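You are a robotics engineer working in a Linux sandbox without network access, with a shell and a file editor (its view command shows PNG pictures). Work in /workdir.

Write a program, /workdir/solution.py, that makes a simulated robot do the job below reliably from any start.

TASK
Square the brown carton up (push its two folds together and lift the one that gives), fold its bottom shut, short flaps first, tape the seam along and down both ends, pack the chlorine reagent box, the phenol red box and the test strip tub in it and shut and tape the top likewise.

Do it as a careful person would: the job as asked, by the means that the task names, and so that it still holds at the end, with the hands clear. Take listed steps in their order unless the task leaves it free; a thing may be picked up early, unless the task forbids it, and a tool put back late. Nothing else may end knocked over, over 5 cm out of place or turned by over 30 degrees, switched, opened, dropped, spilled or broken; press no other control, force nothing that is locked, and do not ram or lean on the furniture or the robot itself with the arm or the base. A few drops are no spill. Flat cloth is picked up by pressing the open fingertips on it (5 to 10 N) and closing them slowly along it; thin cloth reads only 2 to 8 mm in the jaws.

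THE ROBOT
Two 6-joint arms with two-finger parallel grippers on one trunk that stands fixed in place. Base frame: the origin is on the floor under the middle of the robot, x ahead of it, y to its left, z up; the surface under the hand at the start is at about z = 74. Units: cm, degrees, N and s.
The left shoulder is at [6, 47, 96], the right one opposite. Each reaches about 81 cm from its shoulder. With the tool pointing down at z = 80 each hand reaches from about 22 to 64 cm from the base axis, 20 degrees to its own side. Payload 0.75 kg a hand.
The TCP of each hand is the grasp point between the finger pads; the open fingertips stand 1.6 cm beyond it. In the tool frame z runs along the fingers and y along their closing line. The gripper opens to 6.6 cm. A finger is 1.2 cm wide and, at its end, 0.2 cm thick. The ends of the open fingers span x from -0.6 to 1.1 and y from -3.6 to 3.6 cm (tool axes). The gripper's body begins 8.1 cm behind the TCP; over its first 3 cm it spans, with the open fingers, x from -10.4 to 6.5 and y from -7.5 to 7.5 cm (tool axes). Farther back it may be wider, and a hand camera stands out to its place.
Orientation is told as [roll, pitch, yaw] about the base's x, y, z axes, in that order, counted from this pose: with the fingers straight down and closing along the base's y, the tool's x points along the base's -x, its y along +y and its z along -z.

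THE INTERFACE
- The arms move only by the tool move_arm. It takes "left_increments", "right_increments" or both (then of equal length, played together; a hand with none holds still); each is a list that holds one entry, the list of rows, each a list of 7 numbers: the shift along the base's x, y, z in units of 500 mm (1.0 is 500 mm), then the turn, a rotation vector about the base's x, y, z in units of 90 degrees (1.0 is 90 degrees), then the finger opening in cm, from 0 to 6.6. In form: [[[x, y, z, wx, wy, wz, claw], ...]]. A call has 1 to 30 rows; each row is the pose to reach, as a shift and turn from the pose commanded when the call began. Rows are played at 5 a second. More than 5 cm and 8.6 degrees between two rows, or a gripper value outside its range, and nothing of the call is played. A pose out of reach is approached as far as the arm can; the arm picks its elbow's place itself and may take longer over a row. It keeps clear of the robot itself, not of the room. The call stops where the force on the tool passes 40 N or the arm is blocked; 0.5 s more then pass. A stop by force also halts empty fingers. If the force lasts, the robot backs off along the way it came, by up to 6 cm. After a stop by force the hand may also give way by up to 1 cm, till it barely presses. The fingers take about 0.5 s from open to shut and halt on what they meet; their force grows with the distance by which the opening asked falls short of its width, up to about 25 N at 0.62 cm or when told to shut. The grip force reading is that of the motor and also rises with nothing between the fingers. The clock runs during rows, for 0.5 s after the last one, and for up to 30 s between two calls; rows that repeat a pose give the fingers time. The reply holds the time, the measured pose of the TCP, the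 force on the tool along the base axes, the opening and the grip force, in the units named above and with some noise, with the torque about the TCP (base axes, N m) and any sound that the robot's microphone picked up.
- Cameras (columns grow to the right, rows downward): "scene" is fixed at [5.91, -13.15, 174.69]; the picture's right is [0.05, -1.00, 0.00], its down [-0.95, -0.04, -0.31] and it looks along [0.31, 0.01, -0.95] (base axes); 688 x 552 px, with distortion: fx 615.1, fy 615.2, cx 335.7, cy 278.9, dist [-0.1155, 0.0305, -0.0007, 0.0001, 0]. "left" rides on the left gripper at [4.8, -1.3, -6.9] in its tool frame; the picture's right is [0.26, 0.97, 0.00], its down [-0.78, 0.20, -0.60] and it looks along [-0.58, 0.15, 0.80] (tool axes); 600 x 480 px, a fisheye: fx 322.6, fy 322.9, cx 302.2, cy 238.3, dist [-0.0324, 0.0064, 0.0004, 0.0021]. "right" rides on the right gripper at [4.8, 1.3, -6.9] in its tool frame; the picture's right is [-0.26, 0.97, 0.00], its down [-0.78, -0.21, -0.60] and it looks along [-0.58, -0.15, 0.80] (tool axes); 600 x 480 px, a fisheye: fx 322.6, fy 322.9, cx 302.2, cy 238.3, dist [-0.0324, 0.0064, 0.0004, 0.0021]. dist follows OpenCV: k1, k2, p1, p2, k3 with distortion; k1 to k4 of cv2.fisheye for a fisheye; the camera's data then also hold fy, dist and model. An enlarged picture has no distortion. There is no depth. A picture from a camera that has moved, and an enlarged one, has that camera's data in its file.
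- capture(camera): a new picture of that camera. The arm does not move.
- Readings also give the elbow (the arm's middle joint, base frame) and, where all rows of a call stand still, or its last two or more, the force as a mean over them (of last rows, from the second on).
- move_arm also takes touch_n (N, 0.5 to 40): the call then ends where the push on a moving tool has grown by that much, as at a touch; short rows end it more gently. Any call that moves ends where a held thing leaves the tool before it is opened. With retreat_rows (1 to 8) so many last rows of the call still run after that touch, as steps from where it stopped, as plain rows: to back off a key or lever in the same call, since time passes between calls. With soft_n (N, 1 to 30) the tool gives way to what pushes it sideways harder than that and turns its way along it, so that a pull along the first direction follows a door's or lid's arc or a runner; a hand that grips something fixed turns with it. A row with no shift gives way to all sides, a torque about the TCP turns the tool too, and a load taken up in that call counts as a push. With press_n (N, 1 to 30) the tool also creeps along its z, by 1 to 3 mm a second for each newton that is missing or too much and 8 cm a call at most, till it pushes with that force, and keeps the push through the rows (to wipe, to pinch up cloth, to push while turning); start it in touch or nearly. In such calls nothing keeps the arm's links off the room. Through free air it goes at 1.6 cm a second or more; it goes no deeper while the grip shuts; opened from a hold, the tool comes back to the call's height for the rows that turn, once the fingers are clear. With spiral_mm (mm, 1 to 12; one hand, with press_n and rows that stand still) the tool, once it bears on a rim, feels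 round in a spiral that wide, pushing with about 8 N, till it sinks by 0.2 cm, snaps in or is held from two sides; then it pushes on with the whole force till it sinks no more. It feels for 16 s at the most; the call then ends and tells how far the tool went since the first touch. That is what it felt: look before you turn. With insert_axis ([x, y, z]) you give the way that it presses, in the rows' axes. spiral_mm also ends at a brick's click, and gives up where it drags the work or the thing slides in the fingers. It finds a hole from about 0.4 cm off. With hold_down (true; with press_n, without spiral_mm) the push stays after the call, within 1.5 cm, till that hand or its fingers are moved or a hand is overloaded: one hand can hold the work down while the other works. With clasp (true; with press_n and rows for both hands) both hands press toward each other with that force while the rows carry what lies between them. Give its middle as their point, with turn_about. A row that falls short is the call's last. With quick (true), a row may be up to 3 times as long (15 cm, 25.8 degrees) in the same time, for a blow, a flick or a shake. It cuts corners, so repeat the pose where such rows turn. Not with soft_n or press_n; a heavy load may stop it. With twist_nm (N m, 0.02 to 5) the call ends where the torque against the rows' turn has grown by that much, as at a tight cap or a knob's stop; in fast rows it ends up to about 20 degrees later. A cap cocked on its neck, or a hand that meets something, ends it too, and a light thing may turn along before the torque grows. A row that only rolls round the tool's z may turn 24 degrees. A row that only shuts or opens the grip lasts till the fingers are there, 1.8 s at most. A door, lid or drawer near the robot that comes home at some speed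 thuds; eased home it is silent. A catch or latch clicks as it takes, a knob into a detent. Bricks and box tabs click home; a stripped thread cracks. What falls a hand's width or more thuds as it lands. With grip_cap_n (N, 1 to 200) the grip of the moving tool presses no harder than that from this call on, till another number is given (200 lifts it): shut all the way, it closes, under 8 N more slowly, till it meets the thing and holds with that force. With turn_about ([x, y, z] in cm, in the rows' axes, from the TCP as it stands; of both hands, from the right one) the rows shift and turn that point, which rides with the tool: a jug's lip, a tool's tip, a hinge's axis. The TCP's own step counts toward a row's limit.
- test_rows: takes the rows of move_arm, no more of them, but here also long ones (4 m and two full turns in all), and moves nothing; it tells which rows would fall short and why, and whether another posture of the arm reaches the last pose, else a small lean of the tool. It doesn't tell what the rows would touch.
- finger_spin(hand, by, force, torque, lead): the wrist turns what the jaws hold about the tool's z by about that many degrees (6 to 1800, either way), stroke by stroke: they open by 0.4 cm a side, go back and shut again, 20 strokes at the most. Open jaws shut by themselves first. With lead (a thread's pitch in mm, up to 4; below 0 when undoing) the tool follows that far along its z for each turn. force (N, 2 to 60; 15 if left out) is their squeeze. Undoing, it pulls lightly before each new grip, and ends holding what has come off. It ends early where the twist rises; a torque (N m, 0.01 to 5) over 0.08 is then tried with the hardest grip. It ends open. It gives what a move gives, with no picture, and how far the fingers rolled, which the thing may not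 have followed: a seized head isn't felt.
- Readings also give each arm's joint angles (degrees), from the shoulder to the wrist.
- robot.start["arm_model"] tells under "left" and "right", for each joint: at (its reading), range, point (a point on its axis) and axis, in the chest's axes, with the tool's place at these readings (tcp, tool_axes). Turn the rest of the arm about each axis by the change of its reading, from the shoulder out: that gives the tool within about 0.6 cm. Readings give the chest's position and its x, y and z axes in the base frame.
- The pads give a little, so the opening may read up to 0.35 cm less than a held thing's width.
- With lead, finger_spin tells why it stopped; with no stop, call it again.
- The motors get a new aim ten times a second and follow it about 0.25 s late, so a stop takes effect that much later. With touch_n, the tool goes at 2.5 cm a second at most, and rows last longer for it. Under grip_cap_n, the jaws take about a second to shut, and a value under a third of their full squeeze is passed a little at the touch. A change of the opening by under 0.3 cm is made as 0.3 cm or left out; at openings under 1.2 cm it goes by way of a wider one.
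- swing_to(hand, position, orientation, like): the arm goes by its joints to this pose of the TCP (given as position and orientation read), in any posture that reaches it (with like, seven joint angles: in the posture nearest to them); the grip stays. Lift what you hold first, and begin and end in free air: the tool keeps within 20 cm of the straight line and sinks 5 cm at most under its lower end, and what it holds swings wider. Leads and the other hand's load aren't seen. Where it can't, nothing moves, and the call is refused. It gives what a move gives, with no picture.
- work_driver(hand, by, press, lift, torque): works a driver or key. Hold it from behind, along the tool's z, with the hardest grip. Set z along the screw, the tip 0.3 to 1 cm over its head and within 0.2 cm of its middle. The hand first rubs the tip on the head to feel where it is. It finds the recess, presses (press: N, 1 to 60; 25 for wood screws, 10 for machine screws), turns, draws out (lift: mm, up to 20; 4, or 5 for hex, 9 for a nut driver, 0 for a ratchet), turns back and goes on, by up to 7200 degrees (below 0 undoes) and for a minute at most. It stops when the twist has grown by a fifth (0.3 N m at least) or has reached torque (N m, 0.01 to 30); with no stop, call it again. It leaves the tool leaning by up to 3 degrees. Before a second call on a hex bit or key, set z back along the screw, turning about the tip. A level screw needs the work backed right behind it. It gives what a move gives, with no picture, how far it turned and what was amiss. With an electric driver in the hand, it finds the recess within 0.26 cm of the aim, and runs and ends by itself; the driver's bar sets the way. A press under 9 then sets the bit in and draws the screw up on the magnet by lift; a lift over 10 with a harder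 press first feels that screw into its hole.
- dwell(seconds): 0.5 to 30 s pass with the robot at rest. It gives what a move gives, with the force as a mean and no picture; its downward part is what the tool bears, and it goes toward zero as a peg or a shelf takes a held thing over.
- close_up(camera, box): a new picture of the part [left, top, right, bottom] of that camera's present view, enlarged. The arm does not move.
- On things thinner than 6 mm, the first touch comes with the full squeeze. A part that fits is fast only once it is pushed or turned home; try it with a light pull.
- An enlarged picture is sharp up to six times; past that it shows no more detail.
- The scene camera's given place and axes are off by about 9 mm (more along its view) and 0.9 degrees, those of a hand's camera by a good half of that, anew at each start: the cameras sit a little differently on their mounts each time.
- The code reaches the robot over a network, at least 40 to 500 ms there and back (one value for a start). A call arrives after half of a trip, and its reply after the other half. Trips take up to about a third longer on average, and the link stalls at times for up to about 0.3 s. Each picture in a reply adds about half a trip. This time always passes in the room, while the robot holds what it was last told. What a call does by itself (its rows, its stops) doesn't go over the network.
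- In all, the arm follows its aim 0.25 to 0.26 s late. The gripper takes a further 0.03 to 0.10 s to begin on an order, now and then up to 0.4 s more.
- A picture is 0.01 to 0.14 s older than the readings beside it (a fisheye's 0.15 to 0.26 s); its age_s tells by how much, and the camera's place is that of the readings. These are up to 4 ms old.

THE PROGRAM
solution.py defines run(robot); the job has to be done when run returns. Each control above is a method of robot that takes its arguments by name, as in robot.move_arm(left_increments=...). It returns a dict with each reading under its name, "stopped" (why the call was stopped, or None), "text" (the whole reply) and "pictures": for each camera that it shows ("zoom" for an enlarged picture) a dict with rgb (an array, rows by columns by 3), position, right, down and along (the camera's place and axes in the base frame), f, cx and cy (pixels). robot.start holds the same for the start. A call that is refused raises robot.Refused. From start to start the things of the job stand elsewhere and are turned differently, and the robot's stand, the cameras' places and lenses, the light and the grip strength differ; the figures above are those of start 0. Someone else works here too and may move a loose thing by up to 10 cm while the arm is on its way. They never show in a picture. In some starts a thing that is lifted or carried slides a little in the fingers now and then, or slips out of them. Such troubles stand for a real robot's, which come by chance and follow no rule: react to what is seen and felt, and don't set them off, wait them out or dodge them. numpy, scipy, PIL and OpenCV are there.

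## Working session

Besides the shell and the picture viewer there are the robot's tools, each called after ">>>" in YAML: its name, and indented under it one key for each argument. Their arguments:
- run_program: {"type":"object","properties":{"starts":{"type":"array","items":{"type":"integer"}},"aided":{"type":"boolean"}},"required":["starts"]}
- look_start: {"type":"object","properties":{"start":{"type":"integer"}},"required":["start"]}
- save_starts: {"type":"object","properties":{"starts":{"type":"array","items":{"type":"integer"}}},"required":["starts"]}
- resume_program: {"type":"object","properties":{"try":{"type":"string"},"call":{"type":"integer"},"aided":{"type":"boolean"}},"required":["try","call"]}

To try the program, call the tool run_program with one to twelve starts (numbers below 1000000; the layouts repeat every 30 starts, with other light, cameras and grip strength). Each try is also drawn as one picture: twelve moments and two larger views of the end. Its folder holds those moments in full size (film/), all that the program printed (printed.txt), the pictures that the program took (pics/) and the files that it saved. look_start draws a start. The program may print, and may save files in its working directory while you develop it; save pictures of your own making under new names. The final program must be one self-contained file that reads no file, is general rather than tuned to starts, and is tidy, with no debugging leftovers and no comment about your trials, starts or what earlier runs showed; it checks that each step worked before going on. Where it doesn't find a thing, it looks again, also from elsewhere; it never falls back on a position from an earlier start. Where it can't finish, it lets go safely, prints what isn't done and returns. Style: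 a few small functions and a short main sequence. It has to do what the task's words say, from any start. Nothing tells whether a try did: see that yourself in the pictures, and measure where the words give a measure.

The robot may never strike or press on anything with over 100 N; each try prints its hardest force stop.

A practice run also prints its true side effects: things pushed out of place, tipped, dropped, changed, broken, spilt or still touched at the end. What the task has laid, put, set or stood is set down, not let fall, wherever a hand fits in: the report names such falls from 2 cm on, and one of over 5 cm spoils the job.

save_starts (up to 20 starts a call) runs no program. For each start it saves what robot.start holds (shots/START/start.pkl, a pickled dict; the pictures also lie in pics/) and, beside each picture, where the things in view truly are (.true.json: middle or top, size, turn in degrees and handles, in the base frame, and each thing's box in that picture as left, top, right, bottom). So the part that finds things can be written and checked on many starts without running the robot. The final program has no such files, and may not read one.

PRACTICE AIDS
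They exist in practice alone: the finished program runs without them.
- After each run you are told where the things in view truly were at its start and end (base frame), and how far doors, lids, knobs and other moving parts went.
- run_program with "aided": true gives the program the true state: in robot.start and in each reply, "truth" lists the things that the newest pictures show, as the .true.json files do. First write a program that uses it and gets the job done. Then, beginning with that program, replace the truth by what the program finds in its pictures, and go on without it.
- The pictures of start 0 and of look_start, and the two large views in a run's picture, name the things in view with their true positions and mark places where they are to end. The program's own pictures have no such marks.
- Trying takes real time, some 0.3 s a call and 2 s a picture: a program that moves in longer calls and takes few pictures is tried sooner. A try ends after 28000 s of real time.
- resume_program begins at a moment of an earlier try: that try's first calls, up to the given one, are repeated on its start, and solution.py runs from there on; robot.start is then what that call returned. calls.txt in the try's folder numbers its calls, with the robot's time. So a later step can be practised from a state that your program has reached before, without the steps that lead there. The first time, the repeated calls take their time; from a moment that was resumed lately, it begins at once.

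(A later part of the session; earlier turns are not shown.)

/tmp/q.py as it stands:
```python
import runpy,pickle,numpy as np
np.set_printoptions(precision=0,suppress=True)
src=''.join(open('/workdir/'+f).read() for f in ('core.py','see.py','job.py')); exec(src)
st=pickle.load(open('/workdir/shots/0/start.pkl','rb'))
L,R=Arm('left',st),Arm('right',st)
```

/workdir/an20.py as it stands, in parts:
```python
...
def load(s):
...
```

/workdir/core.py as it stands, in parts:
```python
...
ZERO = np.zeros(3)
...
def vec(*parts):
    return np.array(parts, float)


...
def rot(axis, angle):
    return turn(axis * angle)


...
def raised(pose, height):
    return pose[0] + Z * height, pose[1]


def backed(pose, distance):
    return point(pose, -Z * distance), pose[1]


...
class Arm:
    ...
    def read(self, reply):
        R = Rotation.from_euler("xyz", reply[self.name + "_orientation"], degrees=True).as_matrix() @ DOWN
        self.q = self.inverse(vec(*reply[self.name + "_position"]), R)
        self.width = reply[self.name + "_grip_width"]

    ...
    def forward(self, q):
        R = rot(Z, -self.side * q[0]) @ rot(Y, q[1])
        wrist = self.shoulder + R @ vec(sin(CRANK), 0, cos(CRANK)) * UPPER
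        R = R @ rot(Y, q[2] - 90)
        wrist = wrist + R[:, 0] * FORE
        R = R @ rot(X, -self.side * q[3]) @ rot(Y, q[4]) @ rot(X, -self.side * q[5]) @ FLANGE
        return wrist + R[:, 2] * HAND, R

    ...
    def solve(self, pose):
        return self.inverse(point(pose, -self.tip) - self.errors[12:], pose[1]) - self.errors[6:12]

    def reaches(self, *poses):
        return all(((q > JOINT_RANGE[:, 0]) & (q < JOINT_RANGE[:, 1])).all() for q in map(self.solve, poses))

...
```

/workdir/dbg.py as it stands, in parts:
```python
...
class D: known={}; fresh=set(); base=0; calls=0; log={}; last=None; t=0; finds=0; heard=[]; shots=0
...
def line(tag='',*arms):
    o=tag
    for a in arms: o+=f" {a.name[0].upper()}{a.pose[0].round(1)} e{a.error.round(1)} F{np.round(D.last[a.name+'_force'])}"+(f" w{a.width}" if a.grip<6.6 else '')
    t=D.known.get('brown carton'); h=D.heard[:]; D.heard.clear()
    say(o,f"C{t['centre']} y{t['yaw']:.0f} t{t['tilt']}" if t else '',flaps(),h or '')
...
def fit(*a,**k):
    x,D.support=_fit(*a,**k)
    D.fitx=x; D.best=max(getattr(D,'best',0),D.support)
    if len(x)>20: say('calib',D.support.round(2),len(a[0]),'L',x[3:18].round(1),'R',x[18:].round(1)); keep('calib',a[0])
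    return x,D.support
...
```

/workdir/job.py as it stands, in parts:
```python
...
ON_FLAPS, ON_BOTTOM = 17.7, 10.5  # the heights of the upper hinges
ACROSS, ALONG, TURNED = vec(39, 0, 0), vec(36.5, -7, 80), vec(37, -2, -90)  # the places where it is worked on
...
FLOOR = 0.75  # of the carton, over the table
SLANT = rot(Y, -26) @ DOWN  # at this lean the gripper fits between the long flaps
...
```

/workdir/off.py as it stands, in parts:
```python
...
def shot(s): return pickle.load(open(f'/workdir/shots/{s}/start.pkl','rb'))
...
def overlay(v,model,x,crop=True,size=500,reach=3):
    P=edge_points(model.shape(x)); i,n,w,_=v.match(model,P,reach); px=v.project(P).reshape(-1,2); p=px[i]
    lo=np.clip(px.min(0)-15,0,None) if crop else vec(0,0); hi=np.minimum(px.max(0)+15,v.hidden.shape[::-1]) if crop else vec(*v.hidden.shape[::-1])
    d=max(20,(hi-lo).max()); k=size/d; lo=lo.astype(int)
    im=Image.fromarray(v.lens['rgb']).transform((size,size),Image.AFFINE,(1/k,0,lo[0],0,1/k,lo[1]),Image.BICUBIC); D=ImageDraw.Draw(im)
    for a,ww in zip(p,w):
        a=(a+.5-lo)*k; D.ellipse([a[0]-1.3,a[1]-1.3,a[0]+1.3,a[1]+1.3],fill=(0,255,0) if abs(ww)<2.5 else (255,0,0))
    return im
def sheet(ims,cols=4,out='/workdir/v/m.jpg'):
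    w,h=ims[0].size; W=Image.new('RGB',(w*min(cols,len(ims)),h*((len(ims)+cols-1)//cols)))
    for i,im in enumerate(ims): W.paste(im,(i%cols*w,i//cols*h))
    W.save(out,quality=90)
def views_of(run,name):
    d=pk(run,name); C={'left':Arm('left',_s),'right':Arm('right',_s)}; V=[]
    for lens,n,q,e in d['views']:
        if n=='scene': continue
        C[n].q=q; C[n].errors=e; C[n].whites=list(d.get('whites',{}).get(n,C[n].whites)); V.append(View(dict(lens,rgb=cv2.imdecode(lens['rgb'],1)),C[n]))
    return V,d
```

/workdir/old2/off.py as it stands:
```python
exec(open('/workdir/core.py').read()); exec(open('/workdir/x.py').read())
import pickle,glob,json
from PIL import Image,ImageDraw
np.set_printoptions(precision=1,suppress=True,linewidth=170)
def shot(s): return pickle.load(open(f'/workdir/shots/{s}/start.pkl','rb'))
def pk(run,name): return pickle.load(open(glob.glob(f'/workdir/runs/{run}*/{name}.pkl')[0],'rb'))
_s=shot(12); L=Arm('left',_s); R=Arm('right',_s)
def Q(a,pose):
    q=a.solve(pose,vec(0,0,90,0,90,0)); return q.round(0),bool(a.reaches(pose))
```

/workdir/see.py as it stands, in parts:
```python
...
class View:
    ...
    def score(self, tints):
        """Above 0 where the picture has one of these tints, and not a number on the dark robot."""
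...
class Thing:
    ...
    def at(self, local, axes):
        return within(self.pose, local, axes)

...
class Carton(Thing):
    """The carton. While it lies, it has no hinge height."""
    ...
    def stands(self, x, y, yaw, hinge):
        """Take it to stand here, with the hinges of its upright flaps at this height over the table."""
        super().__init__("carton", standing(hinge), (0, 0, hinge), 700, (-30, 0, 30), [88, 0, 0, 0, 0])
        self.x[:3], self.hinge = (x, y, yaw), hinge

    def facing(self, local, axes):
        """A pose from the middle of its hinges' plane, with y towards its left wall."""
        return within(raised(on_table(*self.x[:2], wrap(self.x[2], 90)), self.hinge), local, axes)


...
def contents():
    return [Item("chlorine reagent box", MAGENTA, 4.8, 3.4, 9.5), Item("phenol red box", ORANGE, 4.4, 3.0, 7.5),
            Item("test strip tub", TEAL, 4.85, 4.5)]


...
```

```bash
cd /workdir; for s in 2 7 3; do echo "## $s"; grep -E '==|TROUB|STOP|GAVE|filled|TEXT|RANGE' runs/113_start$s/log.txt | cut -c1-170 | head -44; done
```

```text
## 2
[0] == 0 find the carton t=0
[51] == 1 set the items aside t=93
[108] == 2 slide the carton into place t=178
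[148] == 3 square the carton up t=231
[230] STOP stopped in row 13 (right hand): the held thing left the tool; the commanded pose is now the measured one
[238] == 4 stand the carton bottom up t=368
[279] == 5 fold the short bottom flaps t=440
[295] == 6 fold the long bottom flaps t=488
[327] == 7 tape the bottom t=558
[421] == 8 turn the carton over t=750
[441] == 9 pack the chlorine reagent box t=784
[447] filled 0.0
[502] filled 55.75 ch[-1 1.1 2.6]y-34t6
[502] == 10 pack the phenol red box t=888
[508] filled 55.0 ch[-1 1.1 2.6]y-34t6
[558] filled 93.0 ch[-1.7 1.8 2.8]y-34t6 ph[3.5 -2.1 2.5]y3t4
[558] == 11 pack the test strip tub t=981
[564] filled 93.5 ch[-1.7 1.8 2.8]y-34t6 ph[3.5 -2.1 2.5]y3t4
[588] STOP stopped in row 4 (left hand): the force on the tool passed its limit at 41 N (the readings are from after the stop); the commanded
[594] TROUBLE stopped in row 4 (left hand): the force on the tool passed its limit at 41 N (the readings are from after the stop); the commanded pose is now the measured 
[604] RANGE left [50 55 19 3 116 8] ['swivel', 'hover', 'swing', 'pl']
[607] RANGE left [53 63 11 -0 118 8] ['swivel', 'hover', 'move', 'pl']
[608] RANGE left [53 65 11 -0 116 8] ['hover', 'settle', 'move', 'pl']
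[609] RANGE left [53 65 11 -0 116 8] ['hover', 'settle', 'move', 'pl']
[610] RANGE left [53 65 11 -0 116 8] ['hover', 'settle', 'move', 'pl']
[611] RANGE left [53 65 11 -0 115 8] ['swivel', 'go', 'move', 'pl']
[612] RANGE left [53 66 11 -0 115 8] ['clench', 'go', 'move', 'pl']
[613] RANGE left [53 66 11 -0 115 8] ['swivel', 'go', 'move', 'pl']
[636] filled 91.0 ch[-1.7 1.5 2.6]y-34t6 ph[3.5 -2.4 2.8]y3t4
[669] filled 109.5 ch[-2 2 2.8]y-31t6 ph[3.4 -2.1 2.5]y2t12 te[-0.4 -4.3 5.3]y-35t62
[669] == 12 fold the short top flaps t=1162
[701] == 13 fold the long top flaps t=1240
[735] == 14 tape the top t=1314
[825] == end t=1495
## 7
[0] == 0 find the carton t=0
[49] == 1 set the items aside t=92
[122] == 2 slide the carton into place t=209
[161] == 3 square the carton up t=264
[242] STOP stopped in row 7 (right hand): the held thing left the tool; the commanded pose is now the measured one
[267] STOP stopped in row 7 (right hand): the held thing left the tool; the commanded pose is now the measured one
[269] RANGE right [48 66 20 13 78 53] ['overbend', 'go', 'move', 'pl']
[291] RANGE right [48 68 16 14 78 56] ['overbend', 'go', 'move', 'pl']
[293] RANGE right [49 72 11 12 82 58] ['overbend', 'go', 'move', 'pl']
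[316] RANGE right [49 69 14 14 78 58] ['overbend', 'go', 'move', 'pl']
[317] STOP stopped in row 6 (right hand): the held thing left the tool; the commanded pose is now the measured one
[319] RANGE right [50 72 11 11 81 60] ['overbend', 'go', 'move', 'pl']
[325] == 4 stand the carton bottom up t=531
[364] == 5 fold the short bottom flaps t=604
[394] == 6 fold the long bottom flaps t=675
[425] == 7 tape the bottom t=748
[514] == 8 turn the carton over t=932
[532] == 9 pack the chlorine reagent box t=966
[538] filled 0.25
[654] TROUBLE the test strip tub was moved ['pack', 'clear_table', '__enter__']
[666] filled 0.0
[799] filled 49.25 ch[-3.1 -1 2.7]y-1t10
[799] == 10 pack the phenol red box t=1409
[805] filled 49.75 ch[-3.1 -1 2.7]y-1t10
[908] filled 86.0 ch[-7.9 -1 2.8]y-3t3 ph[2.9 -1.8 2.4]y0t10
[908] == 11 pack the test strip tub t=1601
[914] filled 84.0 ch[-7.9 -1 2.8]y-3t3 ph[2.9 -1.8 2.4]y0t10
[920] TROUBLE the test strip tub is not to be seen ['pack', '__enter__', 'holding']
[932] filled 84.25 ch[-7.9 -1 2.8]y-3t3 ph[2.9 -1.8 2.4]y0t10
[938] TROUBLE the test strip tub is not to be seen ['pack', '__enter__', 'holding']
[950] filled 86.25 ch[-7.9 -1 2.8]y-3t3 ph[2.9 -1.8 2.4]y0t10
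[956] TROUBLE the test strip tub is not to be seen ['pack', '__enter__', 'holding']
[968] filled 85.5 ch[-7.9 -1 2.8]y-3t3 ph[2.9 -1.8 2.4]y0t10
[974] TROUBLE the test strip tub is not to be seen ['pack', '__enter__', 'holding']
[980] GAVE UP the test strip tub is not to be seen
## 3
[0] == 0 find the carton t=0
[48] == 1 set the items aside t=90
[120] == 2 slide the carton into place t=203
[143] == 3 square the carton up t=233
[233] == 4 stand the carton bottom up t=369
[275] == 5 fold the short bottom flaps t=443
[306] == 6 fold the long bottom flaps t=514
[338] == 7 tape the bottom t=585
[426] == 8 turn the carton over t=764
[445] == 9 pack the chlorine reagent box t=798
[451] filled 0.25
[494] filled 48.0 ch[-2.9 -0.8 2.7]y2t9
[494] == 10 pack the phenol red box t=883
[500] filled 48.75 ch[-2.9 -0.8 2.7]y2t9
[531] filled 77.25 ch[-8.1 -0.7 2.9]y-4t4 ph[2.4 -1.6 2.4]y-2t9
[531] == 11 pack the test strip tub t=948
[537] filled 78.5 ch[-8.1 -0.7 2.9]y-4t4 ph[2.4 -1.6 2.4]y-2t9
[565] RANGE left [56 56 20 10 113 42] ['swivel', 'hover', 'swing', 'pl']
[568] RANGE left [60 64 11 7 116 45] ['swivel', 'hover', 'move', 'pl']
[569] RANGE left [60 66 11 7 113 44] ['hover', 'settle', 'move', 'pl']
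[570] RANGE left [60 66 11 7 113 44] ['hover', 'settle', 'move', 'pl']
[571] RANGE left [60 66 11 7 113 44] ['hover', 'settle', 'move', 'pl']
[572] RANGE left [60 66 11 7 113 44] ['swivel', 'go', 'move', 'pl']
[573] RANGE left [60 67 11 7 112 44] ['clench', 'go', 'move', 'pl']
[574] RANGE left [60 67 11 7 112 44] ['swivel', 'go', 'move', 'pl']
[580] RANGE left [56 56 20 10 113 42] ['swivel', 'hover', 'swing', 'pl']
[583] RANGE left [60 64 11 7 116 45] ['swivel', 'hover', 'move', 'pl']
[584] RANGE left [60 66 11 7 113 44] ['hover', 'settle', 'move', 'pl']
[585] RANGE left [60 66 11 7 113 44] ['hover', 'settle', 'move', 'pl']
[586] RANGE left [60 66 11 7 113 44] ['hover', 'settle', 'move', 'pl']
[587] RANGE left [60 66 11 7 113 44] ['swivel', 'go', 'move', 'pl']
[588] RANGE left [60 67 11 7 112 44] ['clench', 'go', 'move', 'pl']
[589] RANGE left [60 67 11 7 112 44] ['swivel', 'go', 'move', 'pl']
[595] RANGE left [56 56 20 10 113 42] ['swivel', 'hover', 'swing', 'pl']
[598] RANGE left [60 64 11 7 116 45] ['swivel', 'hover', 'move', 'pl']
[599] RANGE left [60 66 11 7 113 44] ['hover', 'settle', 'move', 'pl']
[600] RANGE left [60 66 11 7 113 44] ['hover', 'settle', 'move', 'pl']
[601] RANGE left [60 66 11 7 113 44] ['hover', 'settle', 'move', 'pl']
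[602] RANGE left [60 66 11 7 113 44] ['swivel', 'go', 'move', 'pl']
[603] RANGE left [60 67 11 7 112 44] ['clench', 'go', 'move', 'pl']
[604] RANGE left [60 67 11 7 112 44] ['swivel', 'go', 'move', 'pl']
[605] TEXT ['left hand out of reach, approached as far as the arm can: row 1 (row 1: the arm is stretched; short by 2.3 cm and 2.0 degrees)']
[605] TROUBLE a pose is out of reach ['pack', 'swivel', 'go']
[605] RANGE left [60 67 11 6 112 44] ['clench', 'go', 'move', 'pl']
```

```bash
cd /workdir; for s in 2 19 25 13 7 3; do echo $s $(stat -c %y runs/113_start$s/calib.pkl | cut -c12-19) $(stat -c %y runs/113_start$s/film.png| cut -c12-19); done; ./tr_ 113_start3 537 566 215 | grep -v RANGE; echo; ./tr_ 113_start2 475 502 200 | grep -v NOT; ./tr_ 113_start2 583 604 200
```

```text
2 23:28:17 00:00:00
19 23:28:05 00:00:00
25 23:28:17 00:00:00
13 23:28:04 00:00:00
7 23:28:36 00:00:00
3 23:28:15 00:00:00
[537] filled 78.5 ch[-8.1 -0.7 2.9]y-4t4 ph[2.4 -1.6 2.4]y-2t9
[537] NOT FOUND test strip tub 0.0 [26.8 25.8 -109]
[539] find test s l [27.3 25.9 -27.5] err [0.5 0.1 0] s0.81 moved 0.0
[541] find test s l [27.4 25.9 -22.2] err [0.6 0.1 0] s0.84 moved 0.1
[543] find test s l [27.1 25.9 -2.5] err [0.3 0.1 0] s0.91 moved 0.2
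[550] shift(arm, Z * 20)| [-9.9 27.9 24.8] e[-0.1 0.1 0.3] F[0 0 -5] w4.86 C[-0.2 0 0.8] ch[-8.1 -0.7 2.9]y-4t4 ph[2.4 -1.6 2.4]y-2t9 W=90 bb=87 fb=86
[551] swing({arm: inside(0, | [0.2 -3.1 23.4] e[0.2 0.2 0.1] F[-6 10 -1] w4.86 C[-1.3 -11.7 -18.1] ch[-8.2 -0.7 2.9]y-4t4 ph[2.4 -1.6 2.4]y-1t9 te[-2.3 8.8 21.1]y-88t1 W=90 bb=87 bt=3 fb=86
[555] go(arm, inside(0, 9.5,| [-3.2 -2.8 9.6] e[-0.8 -0.3 0.4] F[8 -12 -4] w4.86 C[-2.4 -14.6 -16.4] ch[-8.1 -0.7 2.9]y-4t4 ph[2.5 -1.7 2.4]y-1t9 te[-5.2 11.2 7.4]y90t6 W=90 bb=87 bt=1 fb=86
[559] go(arm, *[inside(along| [-1.9 -2.6 5.6] e[-0 -0.1 0] F[-6 10 3] w4.86 C[-2.3 -14.4 -16.4] ch[-8.2 -0.8 2.9]y-4t1 ph[2.4 -1.8 2.5]y-1t8 te[-4 11.5 3.3]y-89t6 W=90 bb=87 bt=4 fb=86
[560] clench(arm, item.width| [-1.9 -2.6 5.6] e[-0 -0.1 0.1] F[2 -4 1] w5.85 C[-2.3 -14.4 -16.4] ch[-8.2 -0.8 2.9]y-4t1 ph[2.4 -1.8 2.5]y-1t8 te[-3.7 10.8 2.2]y-89t0 W=90 bb=87 bt=3 fb=86
[561] go(arm, inside(station| [0.1 -3.3 21.8] e[0.1 -0 0.1] F[0 -1 -5] w5.85 C[-2.4 -14.6 -16.7] ch[-8.1 -0.6 2.9]y-4t4 ph[2.3 -1.6 2.4]y-1t9 te[-3.8 11.1 2.2]y-89t0 W=90 bb=87 bt=1 fb=86
[565] find carton lr [33.5 -16.8 -109 89 -2.2 -5.8 0.8 0.6] err [0 0.1 -0.2] s0.77 moved 14.7 W=90 bb=87 bt=1 fb=86 lb=90 rb=90

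[475] swing({arm: inside(0, | [0 -3.3 23] e[0 -0 -0.3] F[-8 13 -4] w4.73 C[2.6 -6.6 25.7] ch[-0.6 5.7 21.3]y-25t0 W=90 bb=86 bt=2 fb=87
[479] go(arm, inside(0, 9.5,| [-3 -2.6 9.3] e[0 -0.1 0] F[9 -12 -5] w4.73 C[0.1 -2.3 24.3] ch[-2.2 2.9 8.6]y-25t29 W=90 bb=86 bt=-1 fb=87
[480] go(arm, *[inside(along| [-2.4 -3.8 7.7] e[0.6 -1.3 3.2] F[-0 1 23] w4.73 C[0.2 -2.6 24.4] ch[-2.1 1.8 6.8]y-24t26 W=90 bb=86 bt=-10 fb=87 ft=8
[481] clench(arm, item.width| [-3.2 -2.6 4.4] e[-0.2 -0.1 -0.1] F[0 -1 2] w5.82 C[-1.3 0.8 25.7] ch[-1 1.3 2.6]y-34t5 W=90 bb=86 fb=87
[482] go(arm, inside(station| [-0 -3.2 21.7] e[-0 0.1 -0] F[0 -1 -6] w5.82 C[-1.4 1 25.7] ch[-1 1.2 2.6]y-34t6 W=90 bb=86 fb=87
[486] find carton lr [34.3 -1 -66.3 87.3 -0.5 -7.5 1.8 -6.5] err [-0.2 -0.4 1.7] s0.80 moved 1.8 W=90 bb=86 fb=87 lb=90 rb=90
[500] find carton lr [37.3 -1.5 -88.1 88.7 -2.3 0.9 -0.7 -3.9] err [-0.2 -0.3 1.9] s0.87 moved 0.6 W=90 bb=86 bt=1 fb=87 lb=90 rb=90
[502] filled 55.75 ch[-1 1.1 2.6]y-34t6
[502] == 10 pack the phenol red box t=888
[584] go(arm, inside(0, 9.5,| [-1.4 -2.5 11.3] e[1 -0 2] F[11 -10 8] w4.87 C[-2.9 -4.4 -37.8] ch[-1.7 1.1 3.2]y-34t11 ph[3.6 -2.8 3.8]y4t10 te[-0.4 2.9 9.3]y-18t11 W=90 bb=86 bt=-2 fb=87 lt=-1
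[588] STOP stopped in row 4 (left hand): the force on the tool passed its limit at 41 N (the readings are from after the stop); the commanded
[594] TROUBLE stopped in row 4 (left hand): the force on the tool passed its limit at 41 N (the readings are from after the stop); the commanded pose is now the measured one ['pack', 'lower_in', 'go']
[594] L[55.8 20.6 78.5] e[-0 -0.1 -0] F[-4 3 1] w6.47 R[33.8 -28.5 110.9] e[0 0 0] F[-0 -0 -0] C[29.5, -9.4, 80.2] y134 t94 W=90 bb=86 bt=-2 fb=87 lb=90 lt=-1 rb=90
[604] find carton lr [35.1 -4.3 -136.8 90.7 -1.8 0.7 1.4 -4.2] err [0 -0.1 -0.3] s0.80 moved 3.4 W=90 bb=86 bt=-2 fb=87 lb=90 lt=-1 rb=90
[604] RANGE left [50 55 19 3 116 8] ['swivel', 'hover', 'swing', 'pl']
```

```bash
cd /workdir; ./tr_ 113_start7 538 800 120 | grep -v 'NOT FOUND.* 0.0 ' | grep -v '|' | grep -E 'test|TROU|L\[' ; ./tr_ 113_start7 805 926 120 | grep test; echo; ./tr_ 113_start19 30 92 130
```

```text
[624] find test s l [54.3 28.1 -26.9] err [-0.4 -0.3 0] s0.89 moved 2.3
[632] find test s llll [54.3 28.2 -24.3] err [-0.4 -0.2 0] s0.84 moved 0.1
[654] find test s l [51.5 30.8 -48.7] err [-0.6 -0 0] s0.56 moved 3.7
[654] TROUBLE the test strip tub was moved ['pack', 'clear_table', '__enter__']
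[654] L[54.3 28.4 90.2] e[0 0.2 0.1] F[15 -6 -0] R[29.7 -52.1 104] e[-0.3 -0.1 -0] F[2 -0 -0] C[37.3, -9.5, 79.2] y-177 
[752] find test s l [51.8 30.7 -46.2] err [-0.3 -0.1 0] s0.70 moved 0.3
[758] find test s lll [51.6 30.4 -57.7] err [-0.5 -0.4 0] s0.53 moved 0.4
[761] find test s l [51.5 30.8 -6.4] err [-0.6 0 0] s0.56 moved 0.5
[774] find test s l [27.2 25.6 -31] err [-0.5 0.2 0] s0.51 moved 0.4
[881] NOT FOUND test strip tub 0.0 [27.7 25.4 38]
[883] find test s l [26.9 25.4 -30.9] err [-0.8 0 0] s0.62 moved 0.4
[885] find test s l [27.1 25.3 -30.4] err [-0.6 -0.1 0] s0.69 moved 0.2
[908] == 11 pack the test strip tub t=1601
[914] NOT FOUND test strip tub 0.0 [27.7 25.4 38]
[916] find test s l [27.1 25.4 -31.9] err [-0.6 -0 0] s0.67 moved 0.0
[918] find test s l [27.2 25.4 -23.9] err [-0.5 0 0] s0.66 moved 0.2
[920] NOT FOUND test strip tub 0.43 [27.7 25.4 38]
[920] TROUBLE the test strip tub is not to be seen ['pack', '__enter__', 'holding']

[30] calib 0.97 10 L [-0.1 0.5 -0.1 -0.1 -0.1 -0.1 0.3 0.2 0.1 -1 -0.1 2.1 -0.1 -0.1 -0.4] R [0.4 0.2 -0.4 0 -0.2 -0.1 0.1 0.1 -0.
[30] == 1 set the items aside t=63
[32] find chlori l [48 2 224.6] err [-0.4 0.1 0.6] s0.78 moved 48.1
[38] find chlori lll [48.1 2 224.5] err [-0.3 0.1 0.5] s0.89 moved 0.1
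[40] find phenol l [39.1 21.8 272.5] err [-0.2 0 -0.5] s0.45 moved 44.8
[46] find phenol lll [39.1 21.9 271.9] err [-0.2 0.1 -1.1] s0.62 moved 0.0
[48] find test s l [30.5 8 15.5] err [-0.3 -0.1 0] s0.66 moved 31.5
[54] find test s lll [30.6 8 26.6] err [-0.2 -0.1 0] s0.82 moved 0.2
[57] NOT FOUND chlorine reagent box 0.39 [48.4 1.9 -136]
[57] TROUBLE the chlorine reagent box is not to be seen ['clear_table', '__enter__', 'holding']
[57] L[46.7 3.5 89] e[0 -0 0.1] F[-11 10 -1] R[29.9 -52 104.3] e[-0.1 -0 0.3] F[4 -1 2] C[30.9, -15.3, 74.2] y-105 t0 W=2
[65] find chlori l [48.1 2 224.5] err [-0.3 0.1 0.5] s0.86 moved 0.1
[71] find chlori lll [48.1 2 224.5] err [-0.3 0.1 0.5] s0.89 moved 0.1
[73] find phenol l [39.1 21.8 272] err [-0.2 0 -1] s0.51 moved 0.0
[79] find phenol lll [39.1 21.9 271.7] err [-0.2 0.1 -1.3] s0.56 moved 0.1
[81] find test s l [30.6 8.1 24.5] err [-0.2 0 0] s0.73 moved 0.1
[87] find test s lll [30.6 8.1 22.4] err [-0.2 -0 0] s0.83 moved 0.1
[90] find chlori l [50.1 0 404] err [1.7 -1.9 -180] s0.56 moved 2.8
[90] TROUBLE the chlorine reagent box was moved ['clear_table', '__enter__', 'holding']
[90] L[46.7 3.4 88.7] e[-0.1 -0.1 -0.2] F[-11 10 0] R[29.9 -52 104.2] e[-0.1 0 0.2] F[6 -3 2] C[30.9, -15.3, 74.2] y-105 t0 W=2
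```

```bash
cd /workdir; for s in 2 19 25 13 7 3; do echo $s $(ls -t runs/113_start$s/f*.pkl | head -1 | xargs stat -c %y | cut -c12-19); done; cat > /tmp/t.py <<'EOF'
exec(open('/tmp/q.py').read())
c=Carton(); c.stands(*TURNED,ON_BOTTOM)
def inside(along,height,across=2.5): return c.facing((along,-across,FLOOR+height-c.hinge),rot(Z,-90)@SLANT)
print(c.facing(ZERO,np.eye(3)))
for h in (22.5,24,26,28,30,33):
    print(h,inside(0,h,3.3)[0],L.solve(inside(0,h,3.3)),L.reaches(inside(0,h,3.3)), L.solve(inside(0,h,-8)),L.reaches(inside(0,h,-8)))
for slot in ((27,16),(27,26),(54,16),(54,26)):
  for it in contents()[::2]:
    it.x=vec(*slot,0); spot=vec(max(0,it.length/2-3.2),0,it.height)
    holds=[(rot(Z,f)@spot,rot(Z,f)@SLANT) for f in (0,180)]
    hold=min(holds,key=lambda h:abs(backed(it.at(*h),10)[0][0]-41))
    a=raised(it.at(*hold),20); b=inside(0,22.5,3.3)
    qs=np.linspace(L.solve(a),L.solve(b),9)
    print(slot,it.name[:3],L.solve(a),[L.reaches(raised(a,k)) for k in (0,3,6,9)],np.array([L.forward(q)[0] for q in qs]).T.round(0)[1:]-[[0],[74]])
EOF
python3 /tmp/t.py
```

```text
2 00:04:51
19 23:33:31
25 23:37:06
13 23:39:00
7 00:08:45
3 23:56:01
(array([37., -2., 84.]), array([[1., 0., 0.],
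       [0., 1., 0.],
       [0., 0., 1.]]))
22.5 [37. -5. 97.] [ 55.  39.  52.  16.  68. -39.] True [ 46.  19.  84.  21.  59. -52.] True
24 [37. -5. 99.] [ 55.  39.  49.  16.  71. -38.] True [ 46.  19.  82.  20.  61. -51.] True
26 [ 37.  -5. 101.] [ 55.  39.  44.  15.  75. -37.] True [ 46.  18.  79.  20.  64. -50.] True
28 [ 37.  -5. 103.] [ 55.  41.  38.  15.  80. -35.] True [ 46.  18.  76.  19.  68. -48.] True
30 [ 37.  -5. 105.] [ 55.  43.  30.  15.  85. -34.] True [ 46.  18.  73.  19.  71. -47.] True
33 [ 37.  -5. 108.] [ 55.  50.  11.  15.  97. -31.] False [ 46.  18.  66.  18.  77. -45.] True
(27, 16) chl [  48.   14.   92.   19.   92. -135.] [True, True, True, True] [[16. 13. 11.  8.  5.  2. -0. -3. -5.]
 [23. 23. 23. 23. 23. 23. 23. 23. 23.]]
(27, 16) tes [  46.   16.   88.   19.   95. -135.] [True, True, True, True] [[16. 13. 11.  8.  5.  3. -0. -3. -5.]
 [24. 24. 24. 23. 23. 23. 23. 23. 23.]]
(27, 26) chl [  37.    2.  108.   15.   91. -146.] [True, True, True, True] [[26. 22. 19. 15. 11.  7.  3. -1. -5.]
 [23. 23. 23. 23. 23. 23. 23. 23. 23.]]
(27, 26) tes [  35.    4.  104.   15.   94. -147.] [True, True, True, True] [[26. 22. 19. 15. 11.  7.  3. -1. -5.]
 [24. 24. 24. 24. 24. 24. 23. 23. 23.]]
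(54, 16) chl [ 37.  33.  62. -17.  65.  42.] [True, True, True, True] [[16. 13. 10.  7.  4.  2. -1. -3. -5.]
 [23. 23. 23. 23. 23. 23. 23. 23. 23.]]
(54, 16) tes [ 38.  30.  65. -17.  65.  43.] [True, True, True, True] [[16. 13. 10.  7.  5.  2. -1. -3. -5.]
 [24. 24. 24. 23. 23. 23. 23. 23. 23.]]
(54, 26) chl [ 27.  22.  81. -14.  55.  33.] [True, True, True, True] [[26. 22. 17. 13.  9.  5.  1. -2. -5.]
 [23. 23. 23. 23. 23. 23. 23. 23. 23.]]
(54, 26) tes [ 28.  18.  83. -14.  56.  34.] [True, True, True, True] [[26. 22. 18. 13.  9.  5.  2. -2. -5.]
 [24. 24. 24. 24. 24. 23. 23. 23. 23.]]
```

```bash
cd /workdir; cat > st.py <<'EOF'
import pickle,sys,glob
for d in sorted(glob.glob('runs/'+sys.argv[1]+'*')):
    st=pickle.load(open(d+'/state.pkl','rb')); last={}; print(d)
    for k,b in st.items():
        kn=pickle.loads(b)[1]
        for n in ('chlorine reagent box','phenol red box','test strip tub','blue tape gun'):
            t=kn.get(n)
            if t:
                v=(t['centre'],round(t['yaw']),t['tilt'])
                if n not in last or max(abs(a-b) for a,b in zip(v[0],last[n][0]))>0.45 or abs(v[2]-last[n][2])>3:
                    if k>=int(sys.argv[2]): print(' ',k,n[:6],*v)
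                last[n]=v
EOF
python3 st.py 113_start7 0; python3 st.py 113_start2 2;  python3 st.py 113_start3 2; python3 st.py 110_start0 2; ./tr_ 113_start7 60 122 120 | grep -E 'test|TROU|L\['
```

```text
runs/113_start7
  0 chlori [29.5, 9.5, 75.7] 29 0
  0 phenol [36.2, 20.6, 75.5] 39 0
  0 test s [54.4, 0.2, 76.2] 81 0
  1 blue t [40.5, -58.8, 76.9] 10 0
  2 chlori [54.5, 16.4, 75.7] 0 0
  2 phenol [27.5, 16.2, 75.5] 0 0
  2 test s [54.3, 26.0, 76.2] 97 0
  4 chlori [56.5, 23.1, 75.7] -9 0
  4 test s [54.7, 28.3, 76.2] 99 0
  8 blue t [39.6, -58.9, 76.9] 10 0
  10 chlori [34.0, -2.9, 76.7] -88 10
  10 test s [27.7, 25.4, 76.5] 38 88
  11 chlori [29.2, -3.2, 76.8] -90 3
  11 phenol [40.0, -3.5, 76.4] 93 10
runs/113_start2
  2 chlori [27.1, 16.2, 75.7] 0 0
  2 phenol [27.5, 26.1, 75.5] 1 0
  8 blue t [49.3, -53.3, 76.9] 3 0
  10 chlori [36.5, -0.1, 76.6] 56 6
  11 chlori [35.5, 0.3, 76.8] 56 6
  11 phenol [40.7, -3.7, 76.5] 93 4
  12 phenol [41.1, -4.2, 76.5] 93 12
  12 test s [37.3, -6.4, 79.3] 56 62
  13 chlori [37.0, -1.1, 76.8] 148 6
  13 phenol [41.1, 4.3, 76.4] -177 13
  13 test s [43.3, 0.4, 79.2] 145 59
  14 chlori [39.0, -8.4, 76.8] -137 6
  14 phenol [34.5, -3.1, 76.5] -98 14
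  14 test s [39.0, -1.8, 79.0] -136 58
  15 blue t [48.5, -53.0, 76.9] 3 0
runs/113_start25
  2 chlori [26.9, 15.8, 75.7] 0 0
  2 phenol [27.2, 25.7, 75.5] 0 0
runs/113_start3
  2 chlori [26.7, 16.1, 75.7] 180 0
  2 phenol [53.6, 16.1, 75.5] 0 0
  2 test s [26.8, 25.8, 76.2] -109 0
  4 phenol [53.6, 17.0, 75.5] 0 0
  8 blue t [50.0, -43.8, 76.9] -14 0
  10 chlori [32.8, -3.0, 76.7] -89 9
  11 chlori [27.5, -2.8, 76.9] -95 4
  11 phenol [38.0, -3.9, 76.4] -93 9
runs/110_start0
  2 chlori [26.1, 16.5, 75.7] 0 0
  2 phenol [53.0, 16.5, 75.5] 0 0
  2 test s [26.2, 26.4, 76.2] -31 0
  4 phenol [53.5, 18.2, 75.5] -5 0
  10 chlori [32.6, -2.5, 76.5] 88 9
[67] find test s l [54.1 0 0.1] err [-0.3 -0.2 0] s0.76 moved 54.1
[73] find test s lll [53.7 0.1 5.7] err [-0.7 -0.1 0] s0.93 moved 0.3
[108] find test s l [53.9 0 -46.3] err [-0.5 -0.2 0] s0.91 moved 0.2
[122] find test s l [53.9 25.8 -31.9] err [-0.4 -0.2 0] s0.91 moved 0.2
```

```bash
cd /workdir; ./tr_ 113_start25 100 150 130 | grep carton; ./tr_ 113_start7 195 330 150 | grep carton; for s in 2 3; do ./tr_ 113_start$s 150 300 150 | grep 'find carton'; done; cat off.py; cat an45.py
```

```text
[110] == 2 slide the carton into place t=191
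[114] find carton lr [44.2 -11 9 1.5] err [-0 -0.1 0] s0.98 moved 0.1 W=2
[129] find carton lr [44.9 -6.9 8.3 1.5] err [-0.1 -0 0.3] s0.98 moved 4.1 W=2
[147] find carton lr [44.2 -0.5 -0.8 -16.1] err [0 -0 0.2] s0.82 moved 6.5 W=2
[147] == 3 square the carton up t=239
[203] find carton lr [44.9 -0 -3.3 5.7] err [-0.7 -0 -0.3] s0.98 moved 1.1 W=7 bb=-1 lb=1 rb=1 loosl=-0.19 loosr=0.26 loosl=0.14
[226] find carton lr [45.3 1.7 -3.3 32.7] err [-0.6 0 -0.3] s0.96 moved 1.8 W=33 bb=-1 rb=1 stopl=-0.12
[250] find carton lr [45.8 3.7 -3.7 82.5] err [-0.6 0.1 -0.7] s0.93 moved 2.1 W=82 bb=-1 lt=1 rb=1 stopl=-0.12
[275] find carton lr [46.1 5.6 -5.6 74.4] err [-0.5 0 -0.6] s0.92 moved 1.9 W=74 bb=-1 lt=1 rb=1 stopl=-0.13
[299] find carton lr [46 6.9 -7.3 69.1] err [-0.6 0 -0.3] s0.92 moved 1.3 W=69 bb=-1 lt=1 rb=1 stopl=-0.13
[325] find carton lr [45.7 9 -7.6 92.4] err [-0.6 0.2 -0.6] s0.87 moved 2.1 W=93 bb=-1 lt=1 rb=1 stopl=-0.14
[325] == 4 stand the carton bottom up t=531
[329] find carton lr [45.7 9 -7.5 92.5] err [-0.6 0.2 -0.5] s0.90 moved 0.0 W=93 bb=-1 lt=1 rb=1
[152] find carton lr [44.5 -1.8 1.4 1.3] err [-0.1 -0.2 -0.6] s0.98 moved 0.0 W=2
[156] find carton lr [44.5 -1.8 1.4 1.2] err [-0.1 -0.2 -0.6] s0.98 moved 0.0 W=2
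[189] find carton lr [45 -1 0.6 6.5] err [-0.1 -0.2 -0.4] s0.98 moved 1.0 W=7 bb=-1 lb=1 rb=1 loosl=-0.06 loosr=0.21 loosl=0.14
[212] find carton lr [45.3 0.6 0.1 33.3] err [-0.1 -0.2 -0.9] s0.98 moved 1.6 W=33 bb=-1 lb=1 rb=1 stopl=-0.18
[238] find carton lr [45.6 2.6 1.1 86.9] err [0 -0.2 -0.9] s0.91 moved 2.1 W=87 bb=-1 rb=1 stopl=-0.19
[242] find carton lr [45.6 2.7 1.3 86.9] err [0 -0.1 -0.7] s0.90 moved 0.0 W=87 bb=-1 rb=1
[261] find carton lr [38.5 0.3 5.4 76.9 -1.2 2.6 1 7.3] err [-0.1 -0.1 0.2] s0.86 moved 0.6 W=78 bb=-1 bt=1 rb=1
[279] find carton lr [39 0.1 -1.2 90 -0.8 1.6 0.5 1.6] err [-0.1 -0.1 -0.7] s0.94 moved 0.2 W=91 bb=-1 bt=1 rb=1
[283] find carton lr [39 0.1 -1.2 90.1 0.7 2.7 1.1 1.5] err [-0.1 -0.1 -0.7] s0.93 moved 0.0 W=91 bb=-1 bt=1 rb=1
[295] find carton lr [39.5 -0.6 -1.9 87.4 88 88 0.3 -0.2] err [-0 -0.1 -0.6] s0.87 moved 0.9 W=87 bb=-1 ft=2 lb=95 rb=96
[299] find carton lr [39.5 -0.6 -1.9 86.3 88 88 -0.9 -0.6] err [-0 -0.2 -0.6] s0.84 moved 0.0 W=87 bb=-1 ft=2 lb=95 rb=96
[151] find carton lr [44.2 -0.5 -0.8 -16.2] err [0 -0 0.2] s0.82 moved 0.0 W=2
[155] find carton lr [44.2 -0.6 -0.9 -16.2] err [0 -0.1 0.1] s0.82 moved 0.0 W=2
[189] find carton lr [44.9 0.2 -1.8 -26.7] err [0.1 0.1 0.2] s0.71 moved 1.0 W=7 lb=1 rb=1 loosl=-0.09 loosr=0.20 loosl=0.24
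[193] find carton lr [44.9 0.2 -1.9 -26] err [0.1 0.1 0.1] s0.72 moved 0.0 W=7 lb=1 rb=1
[220] find carton lr [44.9 0.1 -1.9 -26.3] err [0.1 0 0.1] s0.72 moved 0.1 W=7 lb=1 rb=1
[224] find carton lr [44.9 0.2 -1.8 -26.4] err [0.1 0.1 0.2] s0.71 moved 0.0 W=7 lb=1 rb=1
[256] find carton lr [45.2 0.4 -2.1 -29.2] err [0.1 -0 0.9] s0.70 moved 0.4 W=8 rb=1 loosl=-0.08 loosr=0.20 loosl=0.23
[260] find carton lr [45.2 0.4 -2.4 -28.4] err [0.1 -0 0.6] s0.69 moved 0.0 W=8 rb=1
[294] find carton lr [45.8 0.6 -2.4 -29.4] err [0.2 -0 0.6] s0.69 moved 0.6 W=8 rb=1 loosl=-0.07 loosr=0.23 loosl=0.25
[298] find carton lr [45.7 0.6 -2.3 -29.4] err [0.1 0 0.7] s0.69 moved 0.1 W=8 rb=1
[151] find carton lr [44.7 -1.9 2.1 1.2] err [0.5 0.1 0.1] s0.96 moved 0.0 W=2
[185] find carton lr [45.1 -1.2 1.3 6.5] err [0.4 0.1 0.3] s0.98 moved 0.9 W=7 rb=1 loosl=0.03 loosr=0.25 loosl=0.35
[209] find carton lr [45.3 0.5 1.4 31.2] err [0.4 0.2 0.4] s0.94 moved 1.7 W=32 rb=1 stopl=0.03
[233] find carton lr [45.6 1 1.6 87.3] err [0.5 0.2 0.6] s0.91 moved 0.5 W=87 rb=1 stopl=0.03
[237] find carton lr [45.6 0.9 1.7 87.3] err [0.5 0.1 0.7] s0.91 moved 0.0 W=87 rb=1
[256] find carton lr [38.9 0.1 2.4 83.9 -1.2 3.1 -0.2 1] err [0.4 0.1 0.6] s0.83 moved 0.2 W=85 bt=2 rb=1
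[275] find carton lr [39.4 0.1 -0.1 89.7 -0.7 3.1 0.6 1.1] err [0.4 0.2 0.6] s0.88 moved 0.4 W=91 bt=1 rb=1
[279] find carton lr [39.4 0.1 -0.2 89.6 0.1 2.5 0.4 1.3] err [0.4 0.2 0.5] s0.88 moved 0.0 W=91 bt=1 rb=1
[293] find carton lr [40.3 -0 0.5 88 88 88 -0.8 -0.2] err [0.5 0.1 0.5] s0.78 moved 0.9 W=89 bt=1 ft=2 lb=88 rb=88
exec(open('/workdir/core.py').read()); exec(open('/workdir/see.py').read())
import pickle,glob,json,time
from PIL import Image,ImageDraw
np.set_printoptions(precision=2,suppress=True,linewidth=170)
def shot(s): return pickle.load(open(f'/workdir/shots/{s}/start.pkl','rb'))
def pk(run,name): return pickle.load(open(glob.glob(f'/workdir/runs/{run}*/{name}.pkl')[0],'rb'))
def truth(s):
    k={}
    for f in glob.glob(f'/workdir/shots/{s}/pics/*.true.json'): k.update({t['name']:t for t in json.load(open(f))['things']})
    return k
_s=shot(12); L=Arm('left',_s); R=Arm('right',_s)
def Q(a,pose): return a.solve(pose).round(0),bool(a.reaches(pose))
def overlay(v,model,x,crop=True,size=500,reach=3):
    P=edge_points(model.shape(x)); i,n,w,_=v.match(model,P,reach); px=v.project(P).reshape(-1,2); p=px[i]
    lo=np.clip(px.min(0)-15,0,None) if crop else vec(0,0); hi=np.minimum(px.max(0)+15,v.hidden.shape[::-1]) if crop else vec(*v.hidden.shape[::-1])
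    d=max(20,(hi-lo).max()); k=size/d; lo=lo.astype(int)
    im=Image.fromarray(v.lens['rgb']).transform((size,size),Image.AFFINE,(1/k,0,lo[0],0,1/k,lo[1]),Image.BICUBIC); D=ImageDraw.Draw(im)
    for a,ww in zip(p,w):
        a=(a+.5-lo)*k; D.ellipse([a[0]-1.3,a[1]-1.3,a[0]+1.3,a[1]+1.3],fill=(0,255,0) if abs(ww)<2.5 else (255,0,0))
    return im
def sheet(ims,cols=4,out='/workdir/v/m.jpg'):
    w,h=ims[0].size; W=Image.new('RGB',(w*min(cols,len(ims)),h*((len(ims)+cols-1)//cols)))
    for i,im in enumerate(ims): W.paste(im,(i%cols*w,i//cols*h))
    W.save(out,quality=90)
def views_of(run,name):
    d=pk(run,name); C={'left':Arm('left',_s),'right':Arm('right',_s)}; V=[]
    for lens,n,q,e in d['views']:
        if n=='scene': continue
        C[n].q=q; C[n].errors=e; C[n].whites=list(d.get('whites',{}).get(n,C[n].whites)); V.append(View(dict(lens,rgb=cv2.imdecode(lens['rgb'],1)),C[n]))
    return V,d
from off import *
V,d=views_of('098_start28','f0159'); it=contents()[1]; x0=d['x']; t=d['known']['phenol red box']; print(x0,t['centre'],t['yaw'])
a=fit(V,it.model,x0,it.spread); print(a); it.x=x0; G=it.guesses(V); F=[fit(V,it.model,g,it.spread) for g in G]; print(F)
for x in (a[0],F[0][0]): print(V[0].agreement(it.model,edge_points(it.model.shape(x))[:,:,::4]))
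s=V[0].score(it.model.tints); ims=[overlay(V[0],it.model,x,size=400) for x in (a[0],F[0][0])]
ims.append(Image.fromarray(np.uint8(np.nan_to_num(np.clip(s*800+128,0,255)))).convert('RGB').resize((400,400)))
sheet(ims,3)
```

```bash
cd /workdir; cat > an46.py <<'EOF'
from off import *
ims=[]
for run,n,k in (('113_start19','f0057',0),('113_start7','f0920',2),('113_start19','f0046',1)):
    V,d=views_of(run,n); it=contents()[k]; x0=d['x']; a=fit(V,it.model,x0,it.spread); print(x0,a)
    ims.append(overlay(V[0],it.model,a[0],size=330))
    s=V[0].score(it.model.tints); ims.append(Image.fromarray(np.uint8(np.nan_to_num(np.clip(s*800+128,0,255)))).convert('RGB').resize((330,330)))
sheet(ims[::2]+ims[1::2],3)
EOF
python3 an46.py
```

```text
[ 48.12   2.01 224.54] (array([ 48.17,   1.95, 224.32]), np.float64(0.37497296097487837))
[27.21 25.43 -0.  ] (array([27.27, 25.  ,  0.56]), np.float64(0.43070108420411274))
[ 39.13  21.84 272.51] (array([ 39.11,  21.88, 272.1 ]), np.float64(0.469855037226978))
```

View /workdir/v/m.jpg

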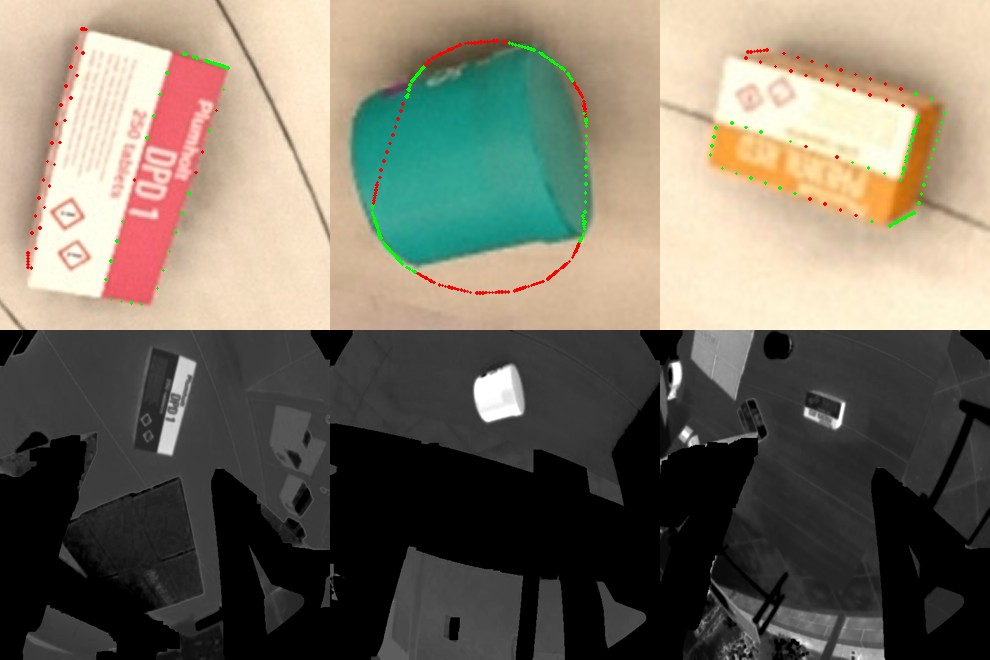

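```bash
cd /workdir; cat > an47.py <<'EOF'
from off import *
ims=[]
for s in (3,13,19,20):
    p=shot(s)['pictures']['scene']; im=Image.fromarray(p['rgb']); D=ImageDraw.Draw(im)
    Rm=np.column_stack([p['right'],p['down'],p['along']])
    for x,y in ((27,16),(27,26),(27,35),(56,27),(56,36)):
        c=(np.array([[x+a,y+b,74] for a,b in ((-5,-3),(5,-3),(5,3),(-5,3),(-5,-3))])-p['position'])@Rm; u=c[:,:2]/c[:,2:]; r=(u**2).sum(1,keepdims=True); u=u*(1-.1155*r+.03*r*r)
        D.line([tuple(q) for q in u*p['f']+(p['cx'],p['cy'])],fill=(255,0,0))
    ims.append(im.resize((560,450)))
sheet(ims,2)
EOF
python3 an47.py
```

```text
(no output)
```

View /workdir/v/m.jpg

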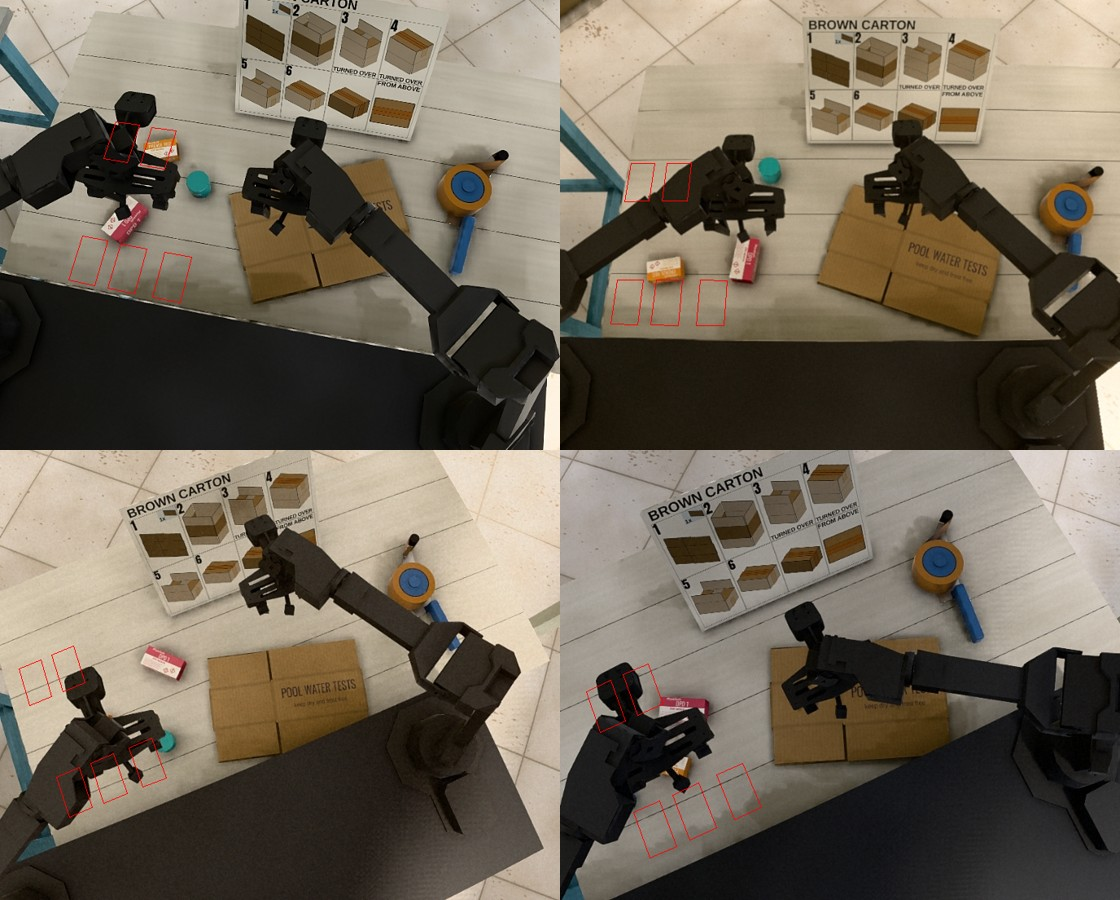

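```bash
cd /workdir; cat > an47.py <<'EOF'
from off import *
LY=json.load(open('v/layouts.json'))
key=lambda s:np.mean([v[1] for v in LY[s].values()])
S=sorted(LY,key=key); print([(s,round(key(s))) for s in S])
ims=[]
for s in S[:6]:
    p=shot(int(s))['pictures']['scene']; im=Image.fromarray(p['rgb']); D=ImageDraw.Draw(im)
    Rm=np.column_stack([p['right'],p['down'],p['along']])
    for x,y in ((27,16),(27,26),(56,26)):
        c=(np.array([[x+a,y+b,74] for a,b in ((-5,-3),(5,-3),(5,3),(-5,3),(-5,-3))])-p['position'])@Rm; u=c[:,:2]/c[:,2:]; r=(u**2).sum(1,keepdims=True); u=u*(1-.1155*r+.03*r*r)
        D.line([tuple(q) for q in u*p['f']+(p['cx'],p['cy'])],fill=(255,0,0))
    ims.append(im.resize((400,320)))
sheet(ims,3)
EOF
python3 an47.py
```

```text
[('17', -19), ('6', -14), ('5', -12), ('27', -12), ('1', -11), ('26', -11), ('23', -10), ('19', -9), ('7', -9), ('4', -8), ('22', -8), ('18', -8), ('13', -8), ('24', -7), ('10', -7), ('0', -6), ('25', -5), ('21', -5), ('8', -5), ('29', -4), ('16', -4), ('2', -3), ('14', -3), ('9', 0), ('11', 0), ('15', 0), ('28', 1), ('12', 2), ('3', 4), ('20', 5)]
```

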